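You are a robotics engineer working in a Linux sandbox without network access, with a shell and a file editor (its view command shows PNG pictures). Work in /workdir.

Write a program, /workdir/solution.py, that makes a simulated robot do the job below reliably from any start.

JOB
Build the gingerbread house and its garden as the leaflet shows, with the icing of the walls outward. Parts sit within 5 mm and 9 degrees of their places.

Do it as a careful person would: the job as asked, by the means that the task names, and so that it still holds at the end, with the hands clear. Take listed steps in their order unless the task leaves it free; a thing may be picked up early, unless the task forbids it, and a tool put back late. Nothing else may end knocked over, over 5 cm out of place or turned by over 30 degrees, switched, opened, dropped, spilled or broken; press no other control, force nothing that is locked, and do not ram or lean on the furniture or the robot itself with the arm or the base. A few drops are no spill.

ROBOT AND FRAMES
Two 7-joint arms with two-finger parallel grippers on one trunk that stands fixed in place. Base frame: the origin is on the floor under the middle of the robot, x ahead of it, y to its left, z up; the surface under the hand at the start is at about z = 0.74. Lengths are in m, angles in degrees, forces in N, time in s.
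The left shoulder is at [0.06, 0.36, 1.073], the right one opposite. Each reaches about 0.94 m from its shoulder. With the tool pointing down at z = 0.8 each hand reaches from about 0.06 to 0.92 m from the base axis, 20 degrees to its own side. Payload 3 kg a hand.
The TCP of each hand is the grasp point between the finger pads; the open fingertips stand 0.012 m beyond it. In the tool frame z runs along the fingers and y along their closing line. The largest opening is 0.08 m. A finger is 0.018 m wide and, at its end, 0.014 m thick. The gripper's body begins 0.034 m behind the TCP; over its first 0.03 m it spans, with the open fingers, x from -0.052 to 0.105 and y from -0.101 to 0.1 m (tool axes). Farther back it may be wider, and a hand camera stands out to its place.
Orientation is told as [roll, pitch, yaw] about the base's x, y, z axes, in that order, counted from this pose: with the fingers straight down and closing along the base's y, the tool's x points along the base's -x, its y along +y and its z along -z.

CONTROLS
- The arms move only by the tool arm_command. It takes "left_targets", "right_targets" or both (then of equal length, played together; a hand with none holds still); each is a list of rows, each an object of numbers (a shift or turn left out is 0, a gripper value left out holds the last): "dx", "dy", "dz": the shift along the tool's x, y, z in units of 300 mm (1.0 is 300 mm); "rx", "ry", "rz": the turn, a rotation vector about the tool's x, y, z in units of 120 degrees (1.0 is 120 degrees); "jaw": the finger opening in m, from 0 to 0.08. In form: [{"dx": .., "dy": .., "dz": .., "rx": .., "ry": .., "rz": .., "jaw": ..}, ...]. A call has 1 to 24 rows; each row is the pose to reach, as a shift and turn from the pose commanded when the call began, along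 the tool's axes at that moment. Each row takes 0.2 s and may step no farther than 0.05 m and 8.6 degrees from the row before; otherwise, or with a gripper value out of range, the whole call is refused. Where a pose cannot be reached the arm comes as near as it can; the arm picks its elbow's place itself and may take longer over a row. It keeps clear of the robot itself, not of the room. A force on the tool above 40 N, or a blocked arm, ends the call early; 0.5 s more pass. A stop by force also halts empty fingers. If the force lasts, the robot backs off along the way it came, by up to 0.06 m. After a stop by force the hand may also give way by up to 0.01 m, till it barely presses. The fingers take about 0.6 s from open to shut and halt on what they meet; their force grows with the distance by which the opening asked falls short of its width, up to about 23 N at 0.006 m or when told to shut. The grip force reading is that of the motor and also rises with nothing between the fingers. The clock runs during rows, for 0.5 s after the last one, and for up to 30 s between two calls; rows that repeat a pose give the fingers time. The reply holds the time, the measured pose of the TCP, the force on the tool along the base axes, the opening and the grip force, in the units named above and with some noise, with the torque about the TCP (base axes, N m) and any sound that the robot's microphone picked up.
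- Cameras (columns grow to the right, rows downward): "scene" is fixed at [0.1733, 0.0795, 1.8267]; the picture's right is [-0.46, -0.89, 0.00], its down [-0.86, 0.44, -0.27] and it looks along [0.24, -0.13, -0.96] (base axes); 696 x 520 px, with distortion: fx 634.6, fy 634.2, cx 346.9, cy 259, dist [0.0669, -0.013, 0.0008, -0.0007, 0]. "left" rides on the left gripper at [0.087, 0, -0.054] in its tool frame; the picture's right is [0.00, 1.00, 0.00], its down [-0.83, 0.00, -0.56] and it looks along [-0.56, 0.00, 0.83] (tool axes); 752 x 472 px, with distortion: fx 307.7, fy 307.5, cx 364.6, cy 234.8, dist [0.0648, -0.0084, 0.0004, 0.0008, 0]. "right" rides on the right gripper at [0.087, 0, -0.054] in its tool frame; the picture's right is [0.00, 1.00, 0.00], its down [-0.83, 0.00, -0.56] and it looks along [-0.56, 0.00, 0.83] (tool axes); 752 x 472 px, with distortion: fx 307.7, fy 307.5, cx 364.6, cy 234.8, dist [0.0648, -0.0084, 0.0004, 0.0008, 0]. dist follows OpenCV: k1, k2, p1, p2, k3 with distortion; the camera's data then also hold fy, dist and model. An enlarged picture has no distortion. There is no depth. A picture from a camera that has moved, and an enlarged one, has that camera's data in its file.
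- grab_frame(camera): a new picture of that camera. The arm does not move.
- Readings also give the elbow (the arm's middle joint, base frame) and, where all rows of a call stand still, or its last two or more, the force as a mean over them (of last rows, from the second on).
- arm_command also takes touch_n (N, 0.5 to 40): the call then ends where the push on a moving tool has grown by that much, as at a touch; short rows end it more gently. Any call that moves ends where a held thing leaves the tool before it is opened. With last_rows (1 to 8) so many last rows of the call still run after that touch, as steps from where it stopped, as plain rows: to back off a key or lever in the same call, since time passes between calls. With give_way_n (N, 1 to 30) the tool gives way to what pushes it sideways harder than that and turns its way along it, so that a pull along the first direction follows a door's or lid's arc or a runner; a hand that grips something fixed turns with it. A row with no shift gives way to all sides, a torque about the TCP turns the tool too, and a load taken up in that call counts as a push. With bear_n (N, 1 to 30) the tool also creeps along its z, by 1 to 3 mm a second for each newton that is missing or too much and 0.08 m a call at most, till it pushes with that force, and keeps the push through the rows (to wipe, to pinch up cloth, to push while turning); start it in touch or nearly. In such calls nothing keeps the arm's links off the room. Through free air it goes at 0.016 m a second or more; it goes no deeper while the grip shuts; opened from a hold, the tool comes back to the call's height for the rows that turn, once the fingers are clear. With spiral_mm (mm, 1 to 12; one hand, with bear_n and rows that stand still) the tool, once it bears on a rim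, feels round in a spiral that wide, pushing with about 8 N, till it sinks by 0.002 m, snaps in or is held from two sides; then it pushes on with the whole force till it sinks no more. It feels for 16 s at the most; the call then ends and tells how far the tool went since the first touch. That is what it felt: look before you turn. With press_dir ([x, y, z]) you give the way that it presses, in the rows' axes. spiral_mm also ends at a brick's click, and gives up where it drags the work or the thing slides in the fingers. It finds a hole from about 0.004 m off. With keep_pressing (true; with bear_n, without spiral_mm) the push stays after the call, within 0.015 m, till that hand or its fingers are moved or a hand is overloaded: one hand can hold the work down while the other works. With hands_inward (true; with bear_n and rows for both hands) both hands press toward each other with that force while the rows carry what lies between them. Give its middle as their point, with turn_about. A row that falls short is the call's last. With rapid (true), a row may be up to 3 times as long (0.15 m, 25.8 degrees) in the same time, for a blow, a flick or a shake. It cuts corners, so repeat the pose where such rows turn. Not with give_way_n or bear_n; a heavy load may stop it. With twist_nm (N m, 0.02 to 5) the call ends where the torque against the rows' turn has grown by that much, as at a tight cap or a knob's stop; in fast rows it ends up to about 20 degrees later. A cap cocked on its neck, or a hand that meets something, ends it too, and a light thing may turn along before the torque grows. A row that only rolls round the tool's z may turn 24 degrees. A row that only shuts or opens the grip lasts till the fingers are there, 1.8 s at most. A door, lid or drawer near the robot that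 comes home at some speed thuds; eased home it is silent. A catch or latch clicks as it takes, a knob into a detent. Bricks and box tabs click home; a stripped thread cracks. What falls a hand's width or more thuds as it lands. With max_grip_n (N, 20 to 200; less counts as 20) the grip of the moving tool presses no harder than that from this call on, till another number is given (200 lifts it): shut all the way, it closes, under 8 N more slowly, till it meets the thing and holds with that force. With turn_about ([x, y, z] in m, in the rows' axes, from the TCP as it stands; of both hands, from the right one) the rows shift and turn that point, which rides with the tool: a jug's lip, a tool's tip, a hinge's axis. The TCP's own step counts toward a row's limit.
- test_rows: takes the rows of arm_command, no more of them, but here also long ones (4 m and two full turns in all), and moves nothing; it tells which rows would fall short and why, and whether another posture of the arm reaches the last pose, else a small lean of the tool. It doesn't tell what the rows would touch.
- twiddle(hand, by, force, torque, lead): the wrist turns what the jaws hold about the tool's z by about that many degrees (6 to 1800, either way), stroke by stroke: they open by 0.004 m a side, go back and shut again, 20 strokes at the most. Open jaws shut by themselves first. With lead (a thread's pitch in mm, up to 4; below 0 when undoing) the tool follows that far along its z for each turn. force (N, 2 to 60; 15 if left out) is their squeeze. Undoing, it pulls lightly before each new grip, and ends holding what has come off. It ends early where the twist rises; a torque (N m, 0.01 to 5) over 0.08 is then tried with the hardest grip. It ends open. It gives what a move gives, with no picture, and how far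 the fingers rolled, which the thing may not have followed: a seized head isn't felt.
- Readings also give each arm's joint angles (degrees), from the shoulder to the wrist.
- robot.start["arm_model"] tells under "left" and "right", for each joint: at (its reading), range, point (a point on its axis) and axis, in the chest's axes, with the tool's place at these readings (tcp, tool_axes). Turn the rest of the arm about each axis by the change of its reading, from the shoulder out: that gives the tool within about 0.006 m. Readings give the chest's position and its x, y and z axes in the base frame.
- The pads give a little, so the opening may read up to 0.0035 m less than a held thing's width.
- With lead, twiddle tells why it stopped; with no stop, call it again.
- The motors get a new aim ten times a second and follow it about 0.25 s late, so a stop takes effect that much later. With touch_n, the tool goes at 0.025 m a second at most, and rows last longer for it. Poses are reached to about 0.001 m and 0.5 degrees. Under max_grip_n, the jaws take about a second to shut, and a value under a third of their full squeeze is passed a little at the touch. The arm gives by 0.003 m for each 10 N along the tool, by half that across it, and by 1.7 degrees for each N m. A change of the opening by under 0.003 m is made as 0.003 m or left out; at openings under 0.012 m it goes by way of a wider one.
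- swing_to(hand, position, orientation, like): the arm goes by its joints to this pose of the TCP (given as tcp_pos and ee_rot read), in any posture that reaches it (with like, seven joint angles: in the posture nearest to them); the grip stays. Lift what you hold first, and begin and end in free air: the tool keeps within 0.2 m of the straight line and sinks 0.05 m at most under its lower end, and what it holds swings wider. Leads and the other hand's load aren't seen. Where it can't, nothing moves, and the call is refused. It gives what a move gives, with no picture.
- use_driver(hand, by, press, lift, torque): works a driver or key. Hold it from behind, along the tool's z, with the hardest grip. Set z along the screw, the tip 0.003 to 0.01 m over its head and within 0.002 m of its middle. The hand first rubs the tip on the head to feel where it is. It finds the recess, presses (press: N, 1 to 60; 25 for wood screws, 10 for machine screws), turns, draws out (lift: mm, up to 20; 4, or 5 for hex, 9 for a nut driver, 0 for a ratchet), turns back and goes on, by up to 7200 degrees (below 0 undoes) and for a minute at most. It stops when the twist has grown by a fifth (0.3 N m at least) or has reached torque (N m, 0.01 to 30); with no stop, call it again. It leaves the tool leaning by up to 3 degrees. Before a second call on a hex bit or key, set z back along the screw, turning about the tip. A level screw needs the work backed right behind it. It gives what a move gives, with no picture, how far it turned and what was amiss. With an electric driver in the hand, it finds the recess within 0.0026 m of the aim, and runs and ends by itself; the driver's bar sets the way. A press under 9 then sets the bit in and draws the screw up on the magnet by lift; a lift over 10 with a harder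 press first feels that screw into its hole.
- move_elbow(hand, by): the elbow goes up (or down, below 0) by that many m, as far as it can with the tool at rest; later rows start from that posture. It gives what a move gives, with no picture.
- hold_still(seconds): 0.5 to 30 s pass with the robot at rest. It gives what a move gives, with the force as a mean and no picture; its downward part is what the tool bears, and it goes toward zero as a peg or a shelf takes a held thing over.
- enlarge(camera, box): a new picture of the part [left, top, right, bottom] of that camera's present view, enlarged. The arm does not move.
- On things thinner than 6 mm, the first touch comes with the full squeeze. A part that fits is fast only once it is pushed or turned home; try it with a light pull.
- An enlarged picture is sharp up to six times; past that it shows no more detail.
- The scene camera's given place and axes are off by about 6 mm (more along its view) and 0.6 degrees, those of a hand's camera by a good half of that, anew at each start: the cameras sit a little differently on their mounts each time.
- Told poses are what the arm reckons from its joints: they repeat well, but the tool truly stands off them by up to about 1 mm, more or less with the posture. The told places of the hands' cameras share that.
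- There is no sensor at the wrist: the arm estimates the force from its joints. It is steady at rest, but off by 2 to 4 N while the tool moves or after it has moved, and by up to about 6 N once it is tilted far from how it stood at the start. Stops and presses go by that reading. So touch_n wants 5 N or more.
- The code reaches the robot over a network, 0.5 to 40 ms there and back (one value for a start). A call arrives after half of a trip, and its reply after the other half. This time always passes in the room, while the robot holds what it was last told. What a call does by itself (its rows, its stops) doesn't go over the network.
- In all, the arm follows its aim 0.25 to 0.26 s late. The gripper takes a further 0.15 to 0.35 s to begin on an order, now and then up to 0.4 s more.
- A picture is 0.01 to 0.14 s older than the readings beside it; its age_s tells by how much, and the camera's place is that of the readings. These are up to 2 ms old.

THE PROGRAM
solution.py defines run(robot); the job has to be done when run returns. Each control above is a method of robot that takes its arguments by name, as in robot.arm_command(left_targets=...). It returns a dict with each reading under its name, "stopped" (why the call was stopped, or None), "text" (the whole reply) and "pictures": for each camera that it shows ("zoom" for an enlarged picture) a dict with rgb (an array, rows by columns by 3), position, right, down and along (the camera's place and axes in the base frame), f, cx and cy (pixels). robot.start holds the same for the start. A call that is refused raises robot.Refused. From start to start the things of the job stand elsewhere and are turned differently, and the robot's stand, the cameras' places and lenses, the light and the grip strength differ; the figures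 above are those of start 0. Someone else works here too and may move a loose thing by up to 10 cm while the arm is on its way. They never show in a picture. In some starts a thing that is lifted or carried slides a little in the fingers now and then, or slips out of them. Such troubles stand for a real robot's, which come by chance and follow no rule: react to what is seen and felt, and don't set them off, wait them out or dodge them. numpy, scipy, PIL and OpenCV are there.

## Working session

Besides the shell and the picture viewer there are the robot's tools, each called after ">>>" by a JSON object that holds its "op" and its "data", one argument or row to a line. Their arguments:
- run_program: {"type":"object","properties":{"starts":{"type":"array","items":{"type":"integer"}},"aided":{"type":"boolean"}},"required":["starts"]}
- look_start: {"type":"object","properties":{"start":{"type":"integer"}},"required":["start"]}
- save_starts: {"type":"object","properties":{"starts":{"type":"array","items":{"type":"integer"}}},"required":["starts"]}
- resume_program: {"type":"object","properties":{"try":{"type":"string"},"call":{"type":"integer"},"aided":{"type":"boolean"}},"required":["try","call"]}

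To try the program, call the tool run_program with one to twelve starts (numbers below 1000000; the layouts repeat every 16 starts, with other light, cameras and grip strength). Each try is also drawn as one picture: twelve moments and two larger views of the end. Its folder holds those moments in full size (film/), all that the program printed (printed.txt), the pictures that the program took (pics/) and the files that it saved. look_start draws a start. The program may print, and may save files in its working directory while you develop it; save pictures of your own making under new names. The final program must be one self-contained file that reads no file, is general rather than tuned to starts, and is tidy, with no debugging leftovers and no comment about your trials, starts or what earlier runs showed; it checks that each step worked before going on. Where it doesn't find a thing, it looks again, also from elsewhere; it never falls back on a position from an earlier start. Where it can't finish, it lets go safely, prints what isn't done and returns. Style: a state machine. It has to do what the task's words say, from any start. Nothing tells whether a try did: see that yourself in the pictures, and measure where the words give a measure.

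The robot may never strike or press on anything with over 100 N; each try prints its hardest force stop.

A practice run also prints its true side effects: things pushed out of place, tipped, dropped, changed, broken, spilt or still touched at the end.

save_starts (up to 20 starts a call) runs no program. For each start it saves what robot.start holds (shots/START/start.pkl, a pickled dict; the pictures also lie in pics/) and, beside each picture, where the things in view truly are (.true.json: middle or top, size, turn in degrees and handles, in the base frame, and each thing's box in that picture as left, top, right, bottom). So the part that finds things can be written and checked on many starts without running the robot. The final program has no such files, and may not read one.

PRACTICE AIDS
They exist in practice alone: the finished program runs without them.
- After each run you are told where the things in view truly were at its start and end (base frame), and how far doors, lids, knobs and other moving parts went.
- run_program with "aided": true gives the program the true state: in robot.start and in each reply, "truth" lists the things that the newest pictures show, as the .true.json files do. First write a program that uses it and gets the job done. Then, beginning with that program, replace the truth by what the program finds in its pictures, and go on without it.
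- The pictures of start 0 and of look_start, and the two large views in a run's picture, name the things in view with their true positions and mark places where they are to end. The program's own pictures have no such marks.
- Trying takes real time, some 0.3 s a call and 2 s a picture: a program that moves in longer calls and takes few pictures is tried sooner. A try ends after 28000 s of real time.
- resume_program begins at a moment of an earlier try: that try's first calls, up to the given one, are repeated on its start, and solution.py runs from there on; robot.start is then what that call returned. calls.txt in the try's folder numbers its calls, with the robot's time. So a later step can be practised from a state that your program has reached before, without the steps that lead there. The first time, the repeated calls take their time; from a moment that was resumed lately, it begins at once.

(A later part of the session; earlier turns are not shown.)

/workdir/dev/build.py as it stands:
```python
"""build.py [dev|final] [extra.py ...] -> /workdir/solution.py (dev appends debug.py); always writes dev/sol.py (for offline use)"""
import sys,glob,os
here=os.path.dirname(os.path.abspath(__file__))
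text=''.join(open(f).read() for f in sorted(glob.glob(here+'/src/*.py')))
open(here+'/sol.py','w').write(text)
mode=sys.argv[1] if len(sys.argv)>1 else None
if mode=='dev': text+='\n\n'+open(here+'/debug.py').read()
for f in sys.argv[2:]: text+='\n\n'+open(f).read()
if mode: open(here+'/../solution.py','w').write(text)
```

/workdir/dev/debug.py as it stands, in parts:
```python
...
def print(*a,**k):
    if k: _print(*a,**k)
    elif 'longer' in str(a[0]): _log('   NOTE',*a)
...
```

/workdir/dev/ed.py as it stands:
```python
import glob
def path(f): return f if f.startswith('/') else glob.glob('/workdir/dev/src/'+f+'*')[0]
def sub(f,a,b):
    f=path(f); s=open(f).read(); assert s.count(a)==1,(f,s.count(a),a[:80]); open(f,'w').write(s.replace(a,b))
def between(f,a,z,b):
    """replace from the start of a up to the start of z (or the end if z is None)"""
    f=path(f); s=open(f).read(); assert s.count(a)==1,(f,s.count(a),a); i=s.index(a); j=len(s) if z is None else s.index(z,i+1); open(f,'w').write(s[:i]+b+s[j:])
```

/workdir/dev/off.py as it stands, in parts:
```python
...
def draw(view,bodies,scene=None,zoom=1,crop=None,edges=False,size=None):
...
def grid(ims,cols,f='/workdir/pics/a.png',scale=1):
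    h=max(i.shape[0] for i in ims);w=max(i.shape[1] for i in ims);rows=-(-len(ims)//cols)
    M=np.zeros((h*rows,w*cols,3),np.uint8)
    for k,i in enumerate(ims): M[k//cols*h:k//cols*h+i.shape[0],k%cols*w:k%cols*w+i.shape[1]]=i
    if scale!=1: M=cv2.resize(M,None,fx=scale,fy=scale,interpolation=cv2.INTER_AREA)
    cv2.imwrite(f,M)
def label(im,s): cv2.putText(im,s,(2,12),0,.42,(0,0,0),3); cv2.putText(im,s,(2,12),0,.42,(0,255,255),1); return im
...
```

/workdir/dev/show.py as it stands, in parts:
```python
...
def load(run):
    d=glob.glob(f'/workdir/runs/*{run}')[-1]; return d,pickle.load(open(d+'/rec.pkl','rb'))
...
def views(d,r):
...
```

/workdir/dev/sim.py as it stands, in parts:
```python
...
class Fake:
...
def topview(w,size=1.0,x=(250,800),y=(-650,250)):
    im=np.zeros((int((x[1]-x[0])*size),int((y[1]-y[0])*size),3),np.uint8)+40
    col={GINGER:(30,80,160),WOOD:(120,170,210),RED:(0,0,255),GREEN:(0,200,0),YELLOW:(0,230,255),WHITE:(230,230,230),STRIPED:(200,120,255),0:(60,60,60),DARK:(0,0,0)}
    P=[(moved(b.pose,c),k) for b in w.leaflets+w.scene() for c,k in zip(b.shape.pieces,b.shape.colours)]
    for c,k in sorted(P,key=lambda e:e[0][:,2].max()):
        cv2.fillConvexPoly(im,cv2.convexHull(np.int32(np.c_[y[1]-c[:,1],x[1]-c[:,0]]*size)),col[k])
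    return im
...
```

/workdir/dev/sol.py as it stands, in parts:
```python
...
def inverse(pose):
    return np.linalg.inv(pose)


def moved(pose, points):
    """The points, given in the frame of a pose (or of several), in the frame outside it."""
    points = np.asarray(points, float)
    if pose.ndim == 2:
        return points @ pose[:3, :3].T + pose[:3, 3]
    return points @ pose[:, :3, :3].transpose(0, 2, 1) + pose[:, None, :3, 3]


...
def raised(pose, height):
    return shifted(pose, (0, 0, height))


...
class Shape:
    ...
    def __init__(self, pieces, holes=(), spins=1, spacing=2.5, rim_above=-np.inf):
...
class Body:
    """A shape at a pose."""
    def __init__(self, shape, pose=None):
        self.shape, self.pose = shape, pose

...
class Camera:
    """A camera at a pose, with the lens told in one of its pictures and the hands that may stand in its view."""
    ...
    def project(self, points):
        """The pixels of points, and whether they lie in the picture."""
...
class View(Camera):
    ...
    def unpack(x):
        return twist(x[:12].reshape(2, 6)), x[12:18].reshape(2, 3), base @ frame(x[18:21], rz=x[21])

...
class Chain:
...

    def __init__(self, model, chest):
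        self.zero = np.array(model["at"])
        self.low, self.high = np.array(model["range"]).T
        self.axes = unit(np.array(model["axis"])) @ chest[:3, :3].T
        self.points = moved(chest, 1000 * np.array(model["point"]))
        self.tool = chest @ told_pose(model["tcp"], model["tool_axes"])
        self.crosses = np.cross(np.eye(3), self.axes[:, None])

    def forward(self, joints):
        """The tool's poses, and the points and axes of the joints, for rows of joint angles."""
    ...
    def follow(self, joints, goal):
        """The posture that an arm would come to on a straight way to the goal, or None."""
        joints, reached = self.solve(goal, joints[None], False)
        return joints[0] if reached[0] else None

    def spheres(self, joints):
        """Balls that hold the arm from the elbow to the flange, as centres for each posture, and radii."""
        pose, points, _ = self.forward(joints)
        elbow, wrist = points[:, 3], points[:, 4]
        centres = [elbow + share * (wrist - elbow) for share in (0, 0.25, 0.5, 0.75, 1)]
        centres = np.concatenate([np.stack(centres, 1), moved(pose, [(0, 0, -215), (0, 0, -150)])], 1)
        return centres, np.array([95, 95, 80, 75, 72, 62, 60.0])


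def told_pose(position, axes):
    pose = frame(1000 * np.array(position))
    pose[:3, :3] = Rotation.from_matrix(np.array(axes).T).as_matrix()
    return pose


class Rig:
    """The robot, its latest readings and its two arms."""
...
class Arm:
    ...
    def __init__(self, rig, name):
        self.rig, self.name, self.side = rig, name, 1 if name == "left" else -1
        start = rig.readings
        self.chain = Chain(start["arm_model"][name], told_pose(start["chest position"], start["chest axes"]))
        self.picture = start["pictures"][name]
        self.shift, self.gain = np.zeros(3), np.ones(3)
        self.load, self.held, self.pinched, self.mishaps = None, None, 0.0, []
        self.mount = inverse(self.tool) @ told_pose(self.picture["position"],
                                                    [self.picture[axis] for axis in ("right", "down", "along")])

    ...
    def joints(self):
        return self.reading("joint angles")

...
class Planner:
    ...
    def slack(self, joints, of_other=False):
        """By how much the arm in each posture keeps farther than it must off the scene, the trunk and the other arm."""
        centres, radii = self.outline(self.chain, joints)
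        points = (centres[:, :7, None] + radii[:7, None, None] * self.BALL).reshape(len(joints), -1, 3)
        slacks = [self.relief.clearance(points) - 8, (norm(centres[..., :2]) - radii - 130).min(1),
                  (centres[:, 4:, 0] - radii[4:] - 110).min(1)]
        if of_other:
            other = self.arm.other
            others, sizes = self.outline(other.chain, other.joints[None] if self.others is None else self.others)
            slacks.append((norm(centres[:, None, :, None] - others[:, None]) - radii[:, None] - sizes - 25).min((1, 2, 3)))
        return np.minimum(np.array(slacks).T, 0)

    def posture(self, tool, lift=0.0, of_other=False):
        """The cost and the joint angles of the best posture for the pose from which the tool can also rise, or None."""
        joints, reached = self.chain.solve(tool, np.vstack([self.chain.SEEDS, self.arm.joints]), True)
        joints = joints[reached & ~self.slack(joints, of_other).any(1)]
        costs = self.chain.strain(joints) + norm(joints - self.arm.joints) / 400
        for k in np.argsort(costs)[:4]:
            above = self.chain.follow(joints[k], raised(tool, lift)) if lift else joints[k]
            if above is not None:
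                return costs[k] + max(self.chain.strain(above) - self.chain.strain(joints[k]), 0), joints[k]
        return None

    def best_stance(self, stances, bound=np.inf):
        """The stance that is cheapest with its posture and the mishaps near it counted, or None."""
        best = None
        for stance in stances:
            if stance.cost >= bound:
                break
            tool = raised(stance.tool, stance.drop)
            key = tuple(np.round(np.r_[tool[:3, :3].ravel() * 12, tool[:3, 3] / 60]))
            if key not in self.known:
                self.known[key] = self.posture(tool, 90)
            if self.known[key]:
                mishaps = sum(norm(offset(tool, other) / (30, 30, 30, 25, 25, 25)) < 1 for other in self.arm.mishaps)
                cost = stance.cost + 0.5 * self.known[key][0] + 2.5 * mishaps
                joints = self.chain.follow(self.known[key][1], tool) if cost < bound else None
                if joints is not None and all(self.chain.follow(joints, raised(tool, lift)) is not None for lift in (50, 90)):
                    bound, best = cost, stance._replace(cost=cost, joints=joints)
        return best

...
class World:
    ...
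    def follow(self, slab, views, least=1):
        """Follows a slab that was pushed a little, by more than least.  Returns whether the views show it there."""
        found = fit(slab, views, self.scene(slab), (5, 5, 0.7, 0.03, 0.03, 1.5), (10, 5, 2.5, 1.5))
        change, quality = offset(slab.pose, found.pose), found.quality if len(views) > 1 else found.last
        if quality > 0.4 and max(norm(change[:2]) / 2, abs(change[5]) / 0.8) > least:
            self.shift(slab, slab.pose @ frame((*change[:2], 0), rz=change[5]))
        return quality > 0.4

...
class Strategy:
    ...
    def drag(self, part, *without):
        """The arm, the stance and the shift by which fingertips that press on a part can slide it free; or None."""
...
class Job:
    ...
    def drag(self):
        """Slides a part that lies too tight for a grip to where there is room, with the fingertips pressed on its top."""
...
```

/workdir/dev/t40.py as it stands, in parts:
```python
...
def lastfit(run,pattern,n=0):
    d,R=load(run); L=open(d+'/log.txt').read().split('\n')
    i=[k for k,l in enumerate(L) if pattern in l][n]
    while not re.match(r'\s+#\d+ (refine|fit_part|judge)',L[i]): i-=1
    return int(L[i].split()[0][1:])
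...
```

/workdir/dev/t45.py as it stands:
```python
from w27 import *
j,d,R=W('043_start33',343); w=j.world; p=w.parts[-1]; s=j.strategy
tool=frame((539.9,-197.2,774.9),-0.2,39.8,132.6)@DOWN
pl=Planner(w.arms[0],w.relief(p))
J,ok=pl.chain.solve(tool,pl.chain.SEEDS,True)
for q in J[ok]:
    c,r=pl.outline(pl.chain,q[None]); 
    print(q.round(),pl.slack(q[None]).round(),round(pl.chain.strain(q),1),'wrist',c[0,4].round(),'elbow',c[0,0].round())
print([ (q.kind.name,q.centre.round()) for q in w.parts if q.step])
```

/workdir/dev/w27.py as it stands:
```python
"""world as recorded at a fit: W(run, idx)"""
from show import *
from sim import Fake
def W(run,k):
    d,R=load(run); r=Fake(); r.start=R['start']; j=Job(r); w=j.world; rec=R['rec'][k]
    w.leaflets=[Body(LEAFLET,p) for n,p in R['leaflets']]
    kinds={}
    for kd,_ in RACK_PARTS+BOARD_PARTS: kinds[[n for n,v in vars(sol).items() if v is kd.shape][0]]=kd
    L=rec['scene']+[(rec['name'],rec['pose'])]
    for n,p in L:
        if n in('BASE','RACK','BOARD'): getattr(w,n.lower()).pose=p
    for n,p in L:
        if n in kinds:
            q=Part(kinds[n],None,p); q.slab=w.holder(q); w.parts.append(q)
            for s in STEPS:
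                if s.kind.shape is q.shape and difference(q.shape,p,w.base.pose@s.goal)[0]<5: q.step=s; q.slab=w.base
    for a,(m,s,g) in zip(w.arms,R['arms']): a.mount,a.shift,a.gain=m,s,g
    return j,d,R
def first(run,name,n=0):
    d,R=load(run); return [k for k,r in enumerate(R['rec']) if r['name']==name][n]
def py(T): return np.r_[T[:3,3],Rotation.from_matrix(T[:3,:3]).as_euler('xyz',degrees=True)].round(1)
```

```bash
cd /workdir/dev && ls ../shots | head -20 | tr '\n' ' '; cat > t46.py <<'E'
from off import *
import sol,glob
from sim import Fake
ims=[]
for f in sorted(glob.glob('/workdir/shots/*/start.pkl'))[:6]:
    st=pickle.load(open(f,'rb')); r=Fake(); r.start=st; rig=Rig(r); pic=st['pictures']['scene']
    cam=Camera(pic,told_pose(pic['position'],[pic[a] for a in('right','down','along')]),[]); im=np.ascontiguousarray(pic['rgb'][...,::-1]).copy()
    for a in rig.arms:
        c,rad=a.chain.spheres(a.joints[None]); _,pts,ax=a.chain.forward(a.joints[None])
        L=[(p,q,(255,0,0)) for p,q in zip(c[0],rad)]+[(pts[0,4]+82*ax[0,5],50,(0,0,255)),(pts[0,4]-82*ax[0,5],50,(0,255,0))]
        for p,q,col in L:
            px=cam.project(p)[0]; cv2.circle(im,(int(px[0]),int(px[1])),int(q*cam.focus[0]/moved(inverse(cam.pose),p)[2]),col,1)
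    ims.append(im)
print(pts[0].round(),ax[0].round(2),a.joints)
grid(ims,3)
E
python t46.py
```

```text
0 1 10 11 12 13 14 15 2 3 4 5 6 7 8 9 [[  60. -360. 1073.]
 [  60. -360. 1073.]
 [  49. -366. 1389.]
 [ 116. -319. 1392.]
 [ 408. -117. 1223.]
 [ 408. -117. 1223.]
 [ 480.  -66. 1116.]] [[ 0.    0.    1.  ]
 [-0.46  0.89  0.  ]
 [-0.04 -0.02  1.  ]
 [-0.57  0.82 -0.01]
 [ 0.65  0.45 -0.61]
 [-0.57  0.82 -0.  ]
 [ 0.   -0.   -1.  ]] [ 27.6  -2.3   7.3 129.8   0.3  52.5  34.7]
```

View /workdir/pics/a.png

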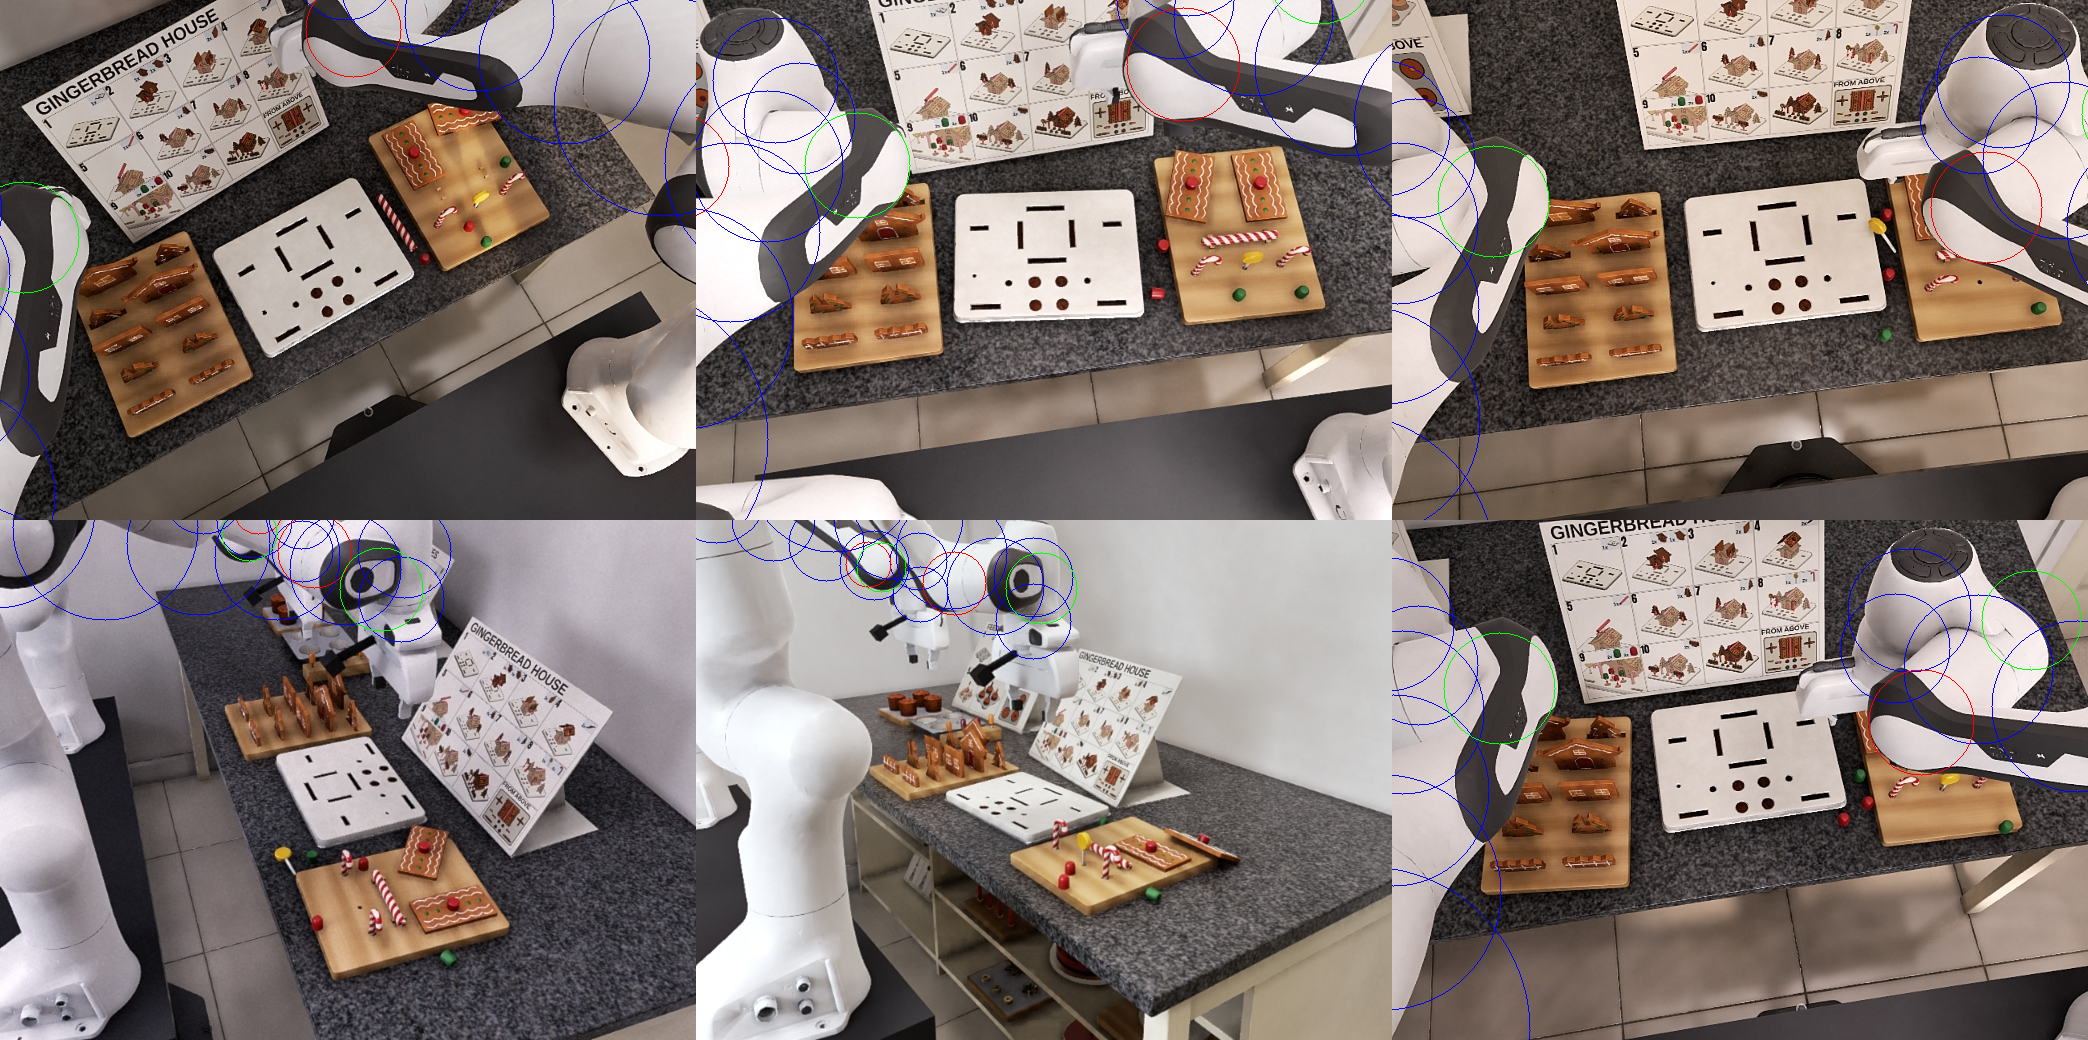

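```bash
cd /workdir/dev && cp -r src src_bak10 && cat > e3.py <<'E'
from ed import *
sub('50',"""    def __init__(self, model, chest):
        self.zero = np.array(model["at"])""","""    def __init__(self, model, chest, side):
        self.side, self.zero = side, np.array(model["at"])""")
between('50','    def spheres(self','\n\ndef told_pose','''    def spheres(self, joints):
        """Balls that hold the arm from the elbow to the flange, as centres for each posture, and radii.

        The forearm bulges out to one side of the wrist.
        """
        pose, points, axes = self.forward(joints)
        elbow, wrist, bulge = points[:, 3], points[:, 4], -self.side * axes[:, 5]
        centres = [elbow + share * (wrist - elbow) for share in (0, 0.25, 0.5, 0.75, 1)]
        centres += [wrist + out * bulge - back * axes[:, 4] for out, back in ((80, 0), (78, 65), (62, 125))]
        centres = np.concatenate([np.stack(centres, 1), moved(pose, [(0, 0, -255), (0, 0, -215), (0, 0, -150)])], 1)
        return centres, np.array([110, 95, 80, 75, 72, 58, 50, 48, 50, 62, 60.0])
''')
sub('50','start["chest axes"]))','start["chest axes"]), self.side)')
sub('60',"""        points = (centres[:, :7, None] + radii[:7, None, None] * self.BALL).reshape(len(joints), -1, 3)
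""","""        points = (centres[:, :, None] + radii[:, None, None] * self.BALL)[:, :-len(self.HAND)].reshape(len(joints), -1, 3)
""")
sub('60',"""                if joints is not None and all(self.chain.follow(joints, raised(tool, lift)) is not None for lift in (50, 90)):
""","""                if self.is_free(joints) and all(self.is_free(self.chain.follow(joints, raised(tool, lift))) for lift in (50, 90)):
""")
sub('60',"    def posture(self, tool",'''    def is_free(self, joints):
        return joints is not None and not self.slack(joints[None]).any()

    def posture(self, tool''')
E
python e3.py; cd ..; python dev/build.py; cd dev; python t45.py | sort -u | head; cat > t47.py <<'E'
from w27 import *
import json
ims=[]
for run,name in (('043_start33','CANE'),('043_start35','ROOF'),('043_start40','GABLE'),('043_start38','GABLE'),('043_start42','GABLE'),('043_start33','FENCE')):
    d,R=load(run); L=open(d+'/log.txt').read().split('\n')
    i=[k for k,l in enumerate(L) if 'SETBACK not found' in l]
    i=i[0] if name!='FENCE' else i[-2]
    while not L[i].startswith('   #'): i-=1
    k=int(L[i].split()[0][1:]); r=R['rec'][k]; print(run,k,r['who'],r['name'],len(r['views']))
    for v in views(d,r)[:3]: ims.append(label(cv2.resize(draw(v,[],unpack(r['scene'])),(640,400)),run+name))
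grid(ims,3)
E
python t47.py
```

```text
[  27.   57.   19.   87. -108.    7.  -89.] [[-59.   0.   0.]] 2.0 wrist [515. -41. 935.] elbow [ 321.  196. 1181.]
[  27.   57.   19.   87. -108.    7.  -89.] [[-59.   0.   0.]] 2.0 wrist [515. -41. 935.] elbow [ 322.  197. 1181.]
[  29.   56.   17.   87. -108.    5.  -88.] [[-57.   0.   0.]] 2.0 wrist [516. -42. 936.] elbow [ 317.  191. 1182.]
[  54.   54.   -8.  102.  -12.  -16. -162.] [[-61.   0.   0.]] 2.3 wrist [425. -35. 880.] elbow [ 247.  121. 1194.]
[  55.   54.  -10.  101.  -20.  -16. -154.] [[-107.    0.    0.]] 2.3 wrist [436. -29. 883.] elbow [ 246.  120. 1193.]
[  57.   55.  -15.   99.  -34.  -16. -138.] [[-119.    0.    0.]] 2.4 wrist [459. -23. 892.] elbow [ 244.  117. 1190.]
[ 36.  61.  30.  87.  73. -23.  95.] [[0. 0. 0.]] 4.2 wrist [ 382. -156.  929.] elbow [ 288.  145. 1164.]
[ 60.  57.  -3.  83. 108.  -5.  82.] [[ 0. -2.  0.]] 3.0 wrist [ 392. -166.  942.] elbow [ 219.   95. 1178.]
[ 60.  57.  -4.  83. 108.  -5.  83.] [[ 0. -4.  0.]] 3.0 wrist [ 392. -166.  941.] elbow [ 217.   94. 1179.]
[('back gable', array([423.,  37., 800.])), ('back gable', array([514.,  28., 799.])), ('upper tree half', array([471., -75., 798.])), ('upper tree half', array([495., 139., 799.])), ('side wall', array([464.,  -9., 782.])), ('side wall', array([473.,  74., 782.])), ('lower tree half', array([471., -76., 785.])), ('lower tree half', array([493., 139., 785.])), ('roof panel', array([467.,  -3., 844.])), ('roof panel', array([473.,  70., 844.])), ('sugar stick', array([468.,  33., 862.]))]
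043_start33 606 fit_part CANE 3
043_start35 183 judge ROOF 3
043_start40 87 fit_part UPPER_TREE 3
043_start38 201 fit_part GABLE 3
043_start42 140 fit_part GABLE 3
043_start33 918 fit_part FENCE 3
```

View /workdir/pics/a.png

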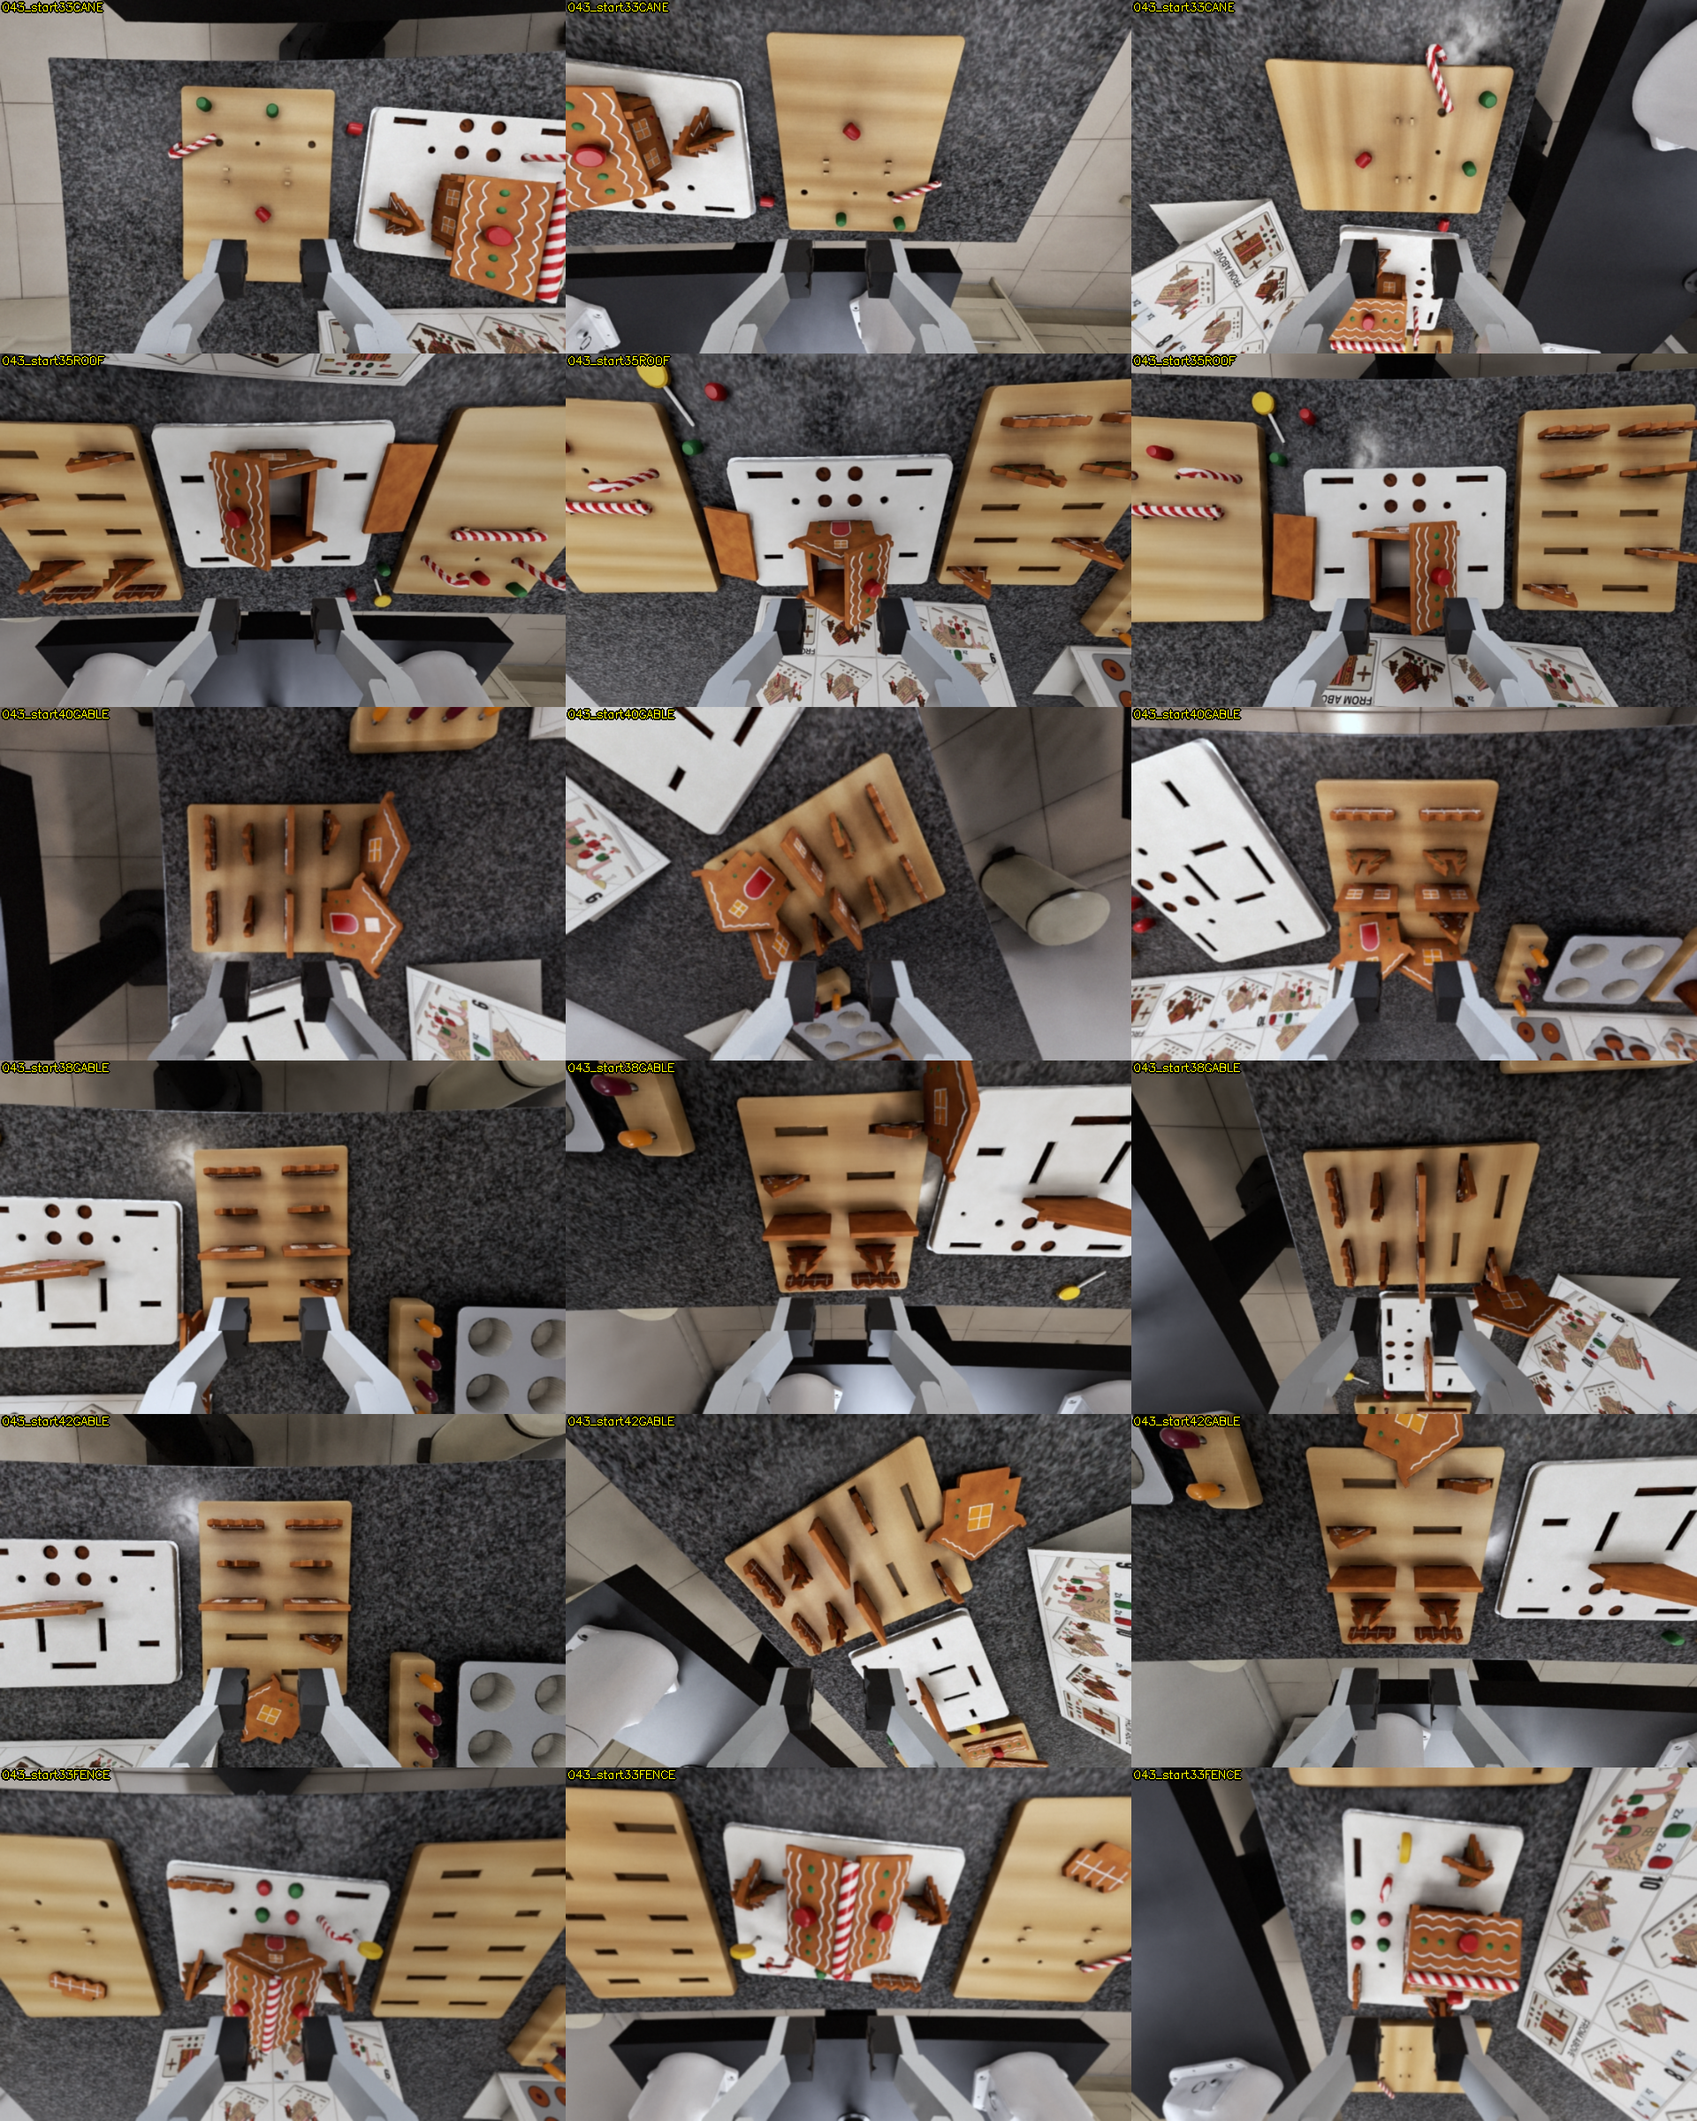

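```bash
cd /workdir/dev && cat > t48.py <<'E'
from t40 import *
CASES2=[('043_start36','no grip would bring',0),('043_start43','no grip would bring',0),('043_start37','NOTE drag',0),('043_start37','NOTE drag',4),('043_start41','no grip would do',0),('043_start42','NOTE drag(back',0),('043_start42','no grip would bring',0),('043_start39','NOTE drag',0),('043_start39','NOTE drag',2),('043_start39','no grip would do',0)]
if __name__=='__main__':
    ims=[]
    for c in CASES2:
        k=lastfit(*c); j,d,R=W(c[0],k); r=R['rec'][k]; print(c,k,r['name'],py(r['pose']),round(r['q'],2))
        sh=getattr(sol,r['name']); b=Body(sh,r['pose']); cc=b.centre
        tv=topview(j.world,1.25,(cc[0]-150,cc[0]+150),(cc[1]-150,cc[1]+150)); ims.append(label(cv2.resize(tv,(300,300)),c[0][4:]+' '+r['name']))
        for v in views(d,r)[:1]: ims.append(cv2.resize(draw(v,[b],unpack(r['scene'])),(480,300)))
    cv2.imwrite('/workdir/pics/a.png',np.vstack([np.hstack(ims[i:i+4]) for i in range(0,len(ims),4)]))
E
python t48.py; python -c "import mujoco" ; python -c "import pybullet"
```

```text
('043_start36', 'no grip would bring', 0) 547 CANE [ 522.2 -299.6  762.7   90.1    0.1   -0.6] 0.88
('043_start43', 'no grip would bring', 0) 512 CANE [ 605.5 -291.   763.1   90.1    0.1   -1.1] 0.86
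('043_start37', 'NOTE drag', 0) 129 WALL [ 351.4   55.8  763.7   90.3    0.5 -168.7] 0.96
('043_start37', 'NOTE drag', 4) 195 WALL [349.2  61.6 763.8 -90.3  -0.4  13.3] 0.97
('043_start41', 'no grip would do', 0) 189 WALL [419.3 124.  753.8  89.2 -15.6 -77. ] 0.93
('043_start42', 'NOTE drag(back', 0) 194 GABLE [683.9 351.9 751.7 -85.6 -11.5 156.7] 0.87
('043_start42', 'no grip would bring', 0) 227 GABLE [718.2 380.8 749.4 -87.2  -8.6 156.5] 0.95
('043_start39', 'NOTE drag', 0) 451 CANE [466.1 -29.9 766.3 -96.1 -62.6 155.6] 0.6
('043_start39', 'NOTE drag', 2) 472 CANE [443.6 -68.9 764.4  90.1   0.1 148.3] 1.0
('043_start39', 'no grip would do', 0) 547 CANE [444.9 -15.1 764.5  90.3   0.1 144.8] 0.83Traceback (most recent call last):
  File "<string>", line 1, in <module>
    import pybullet
ModuleNotFoundError: No module named 'pybullet'
```

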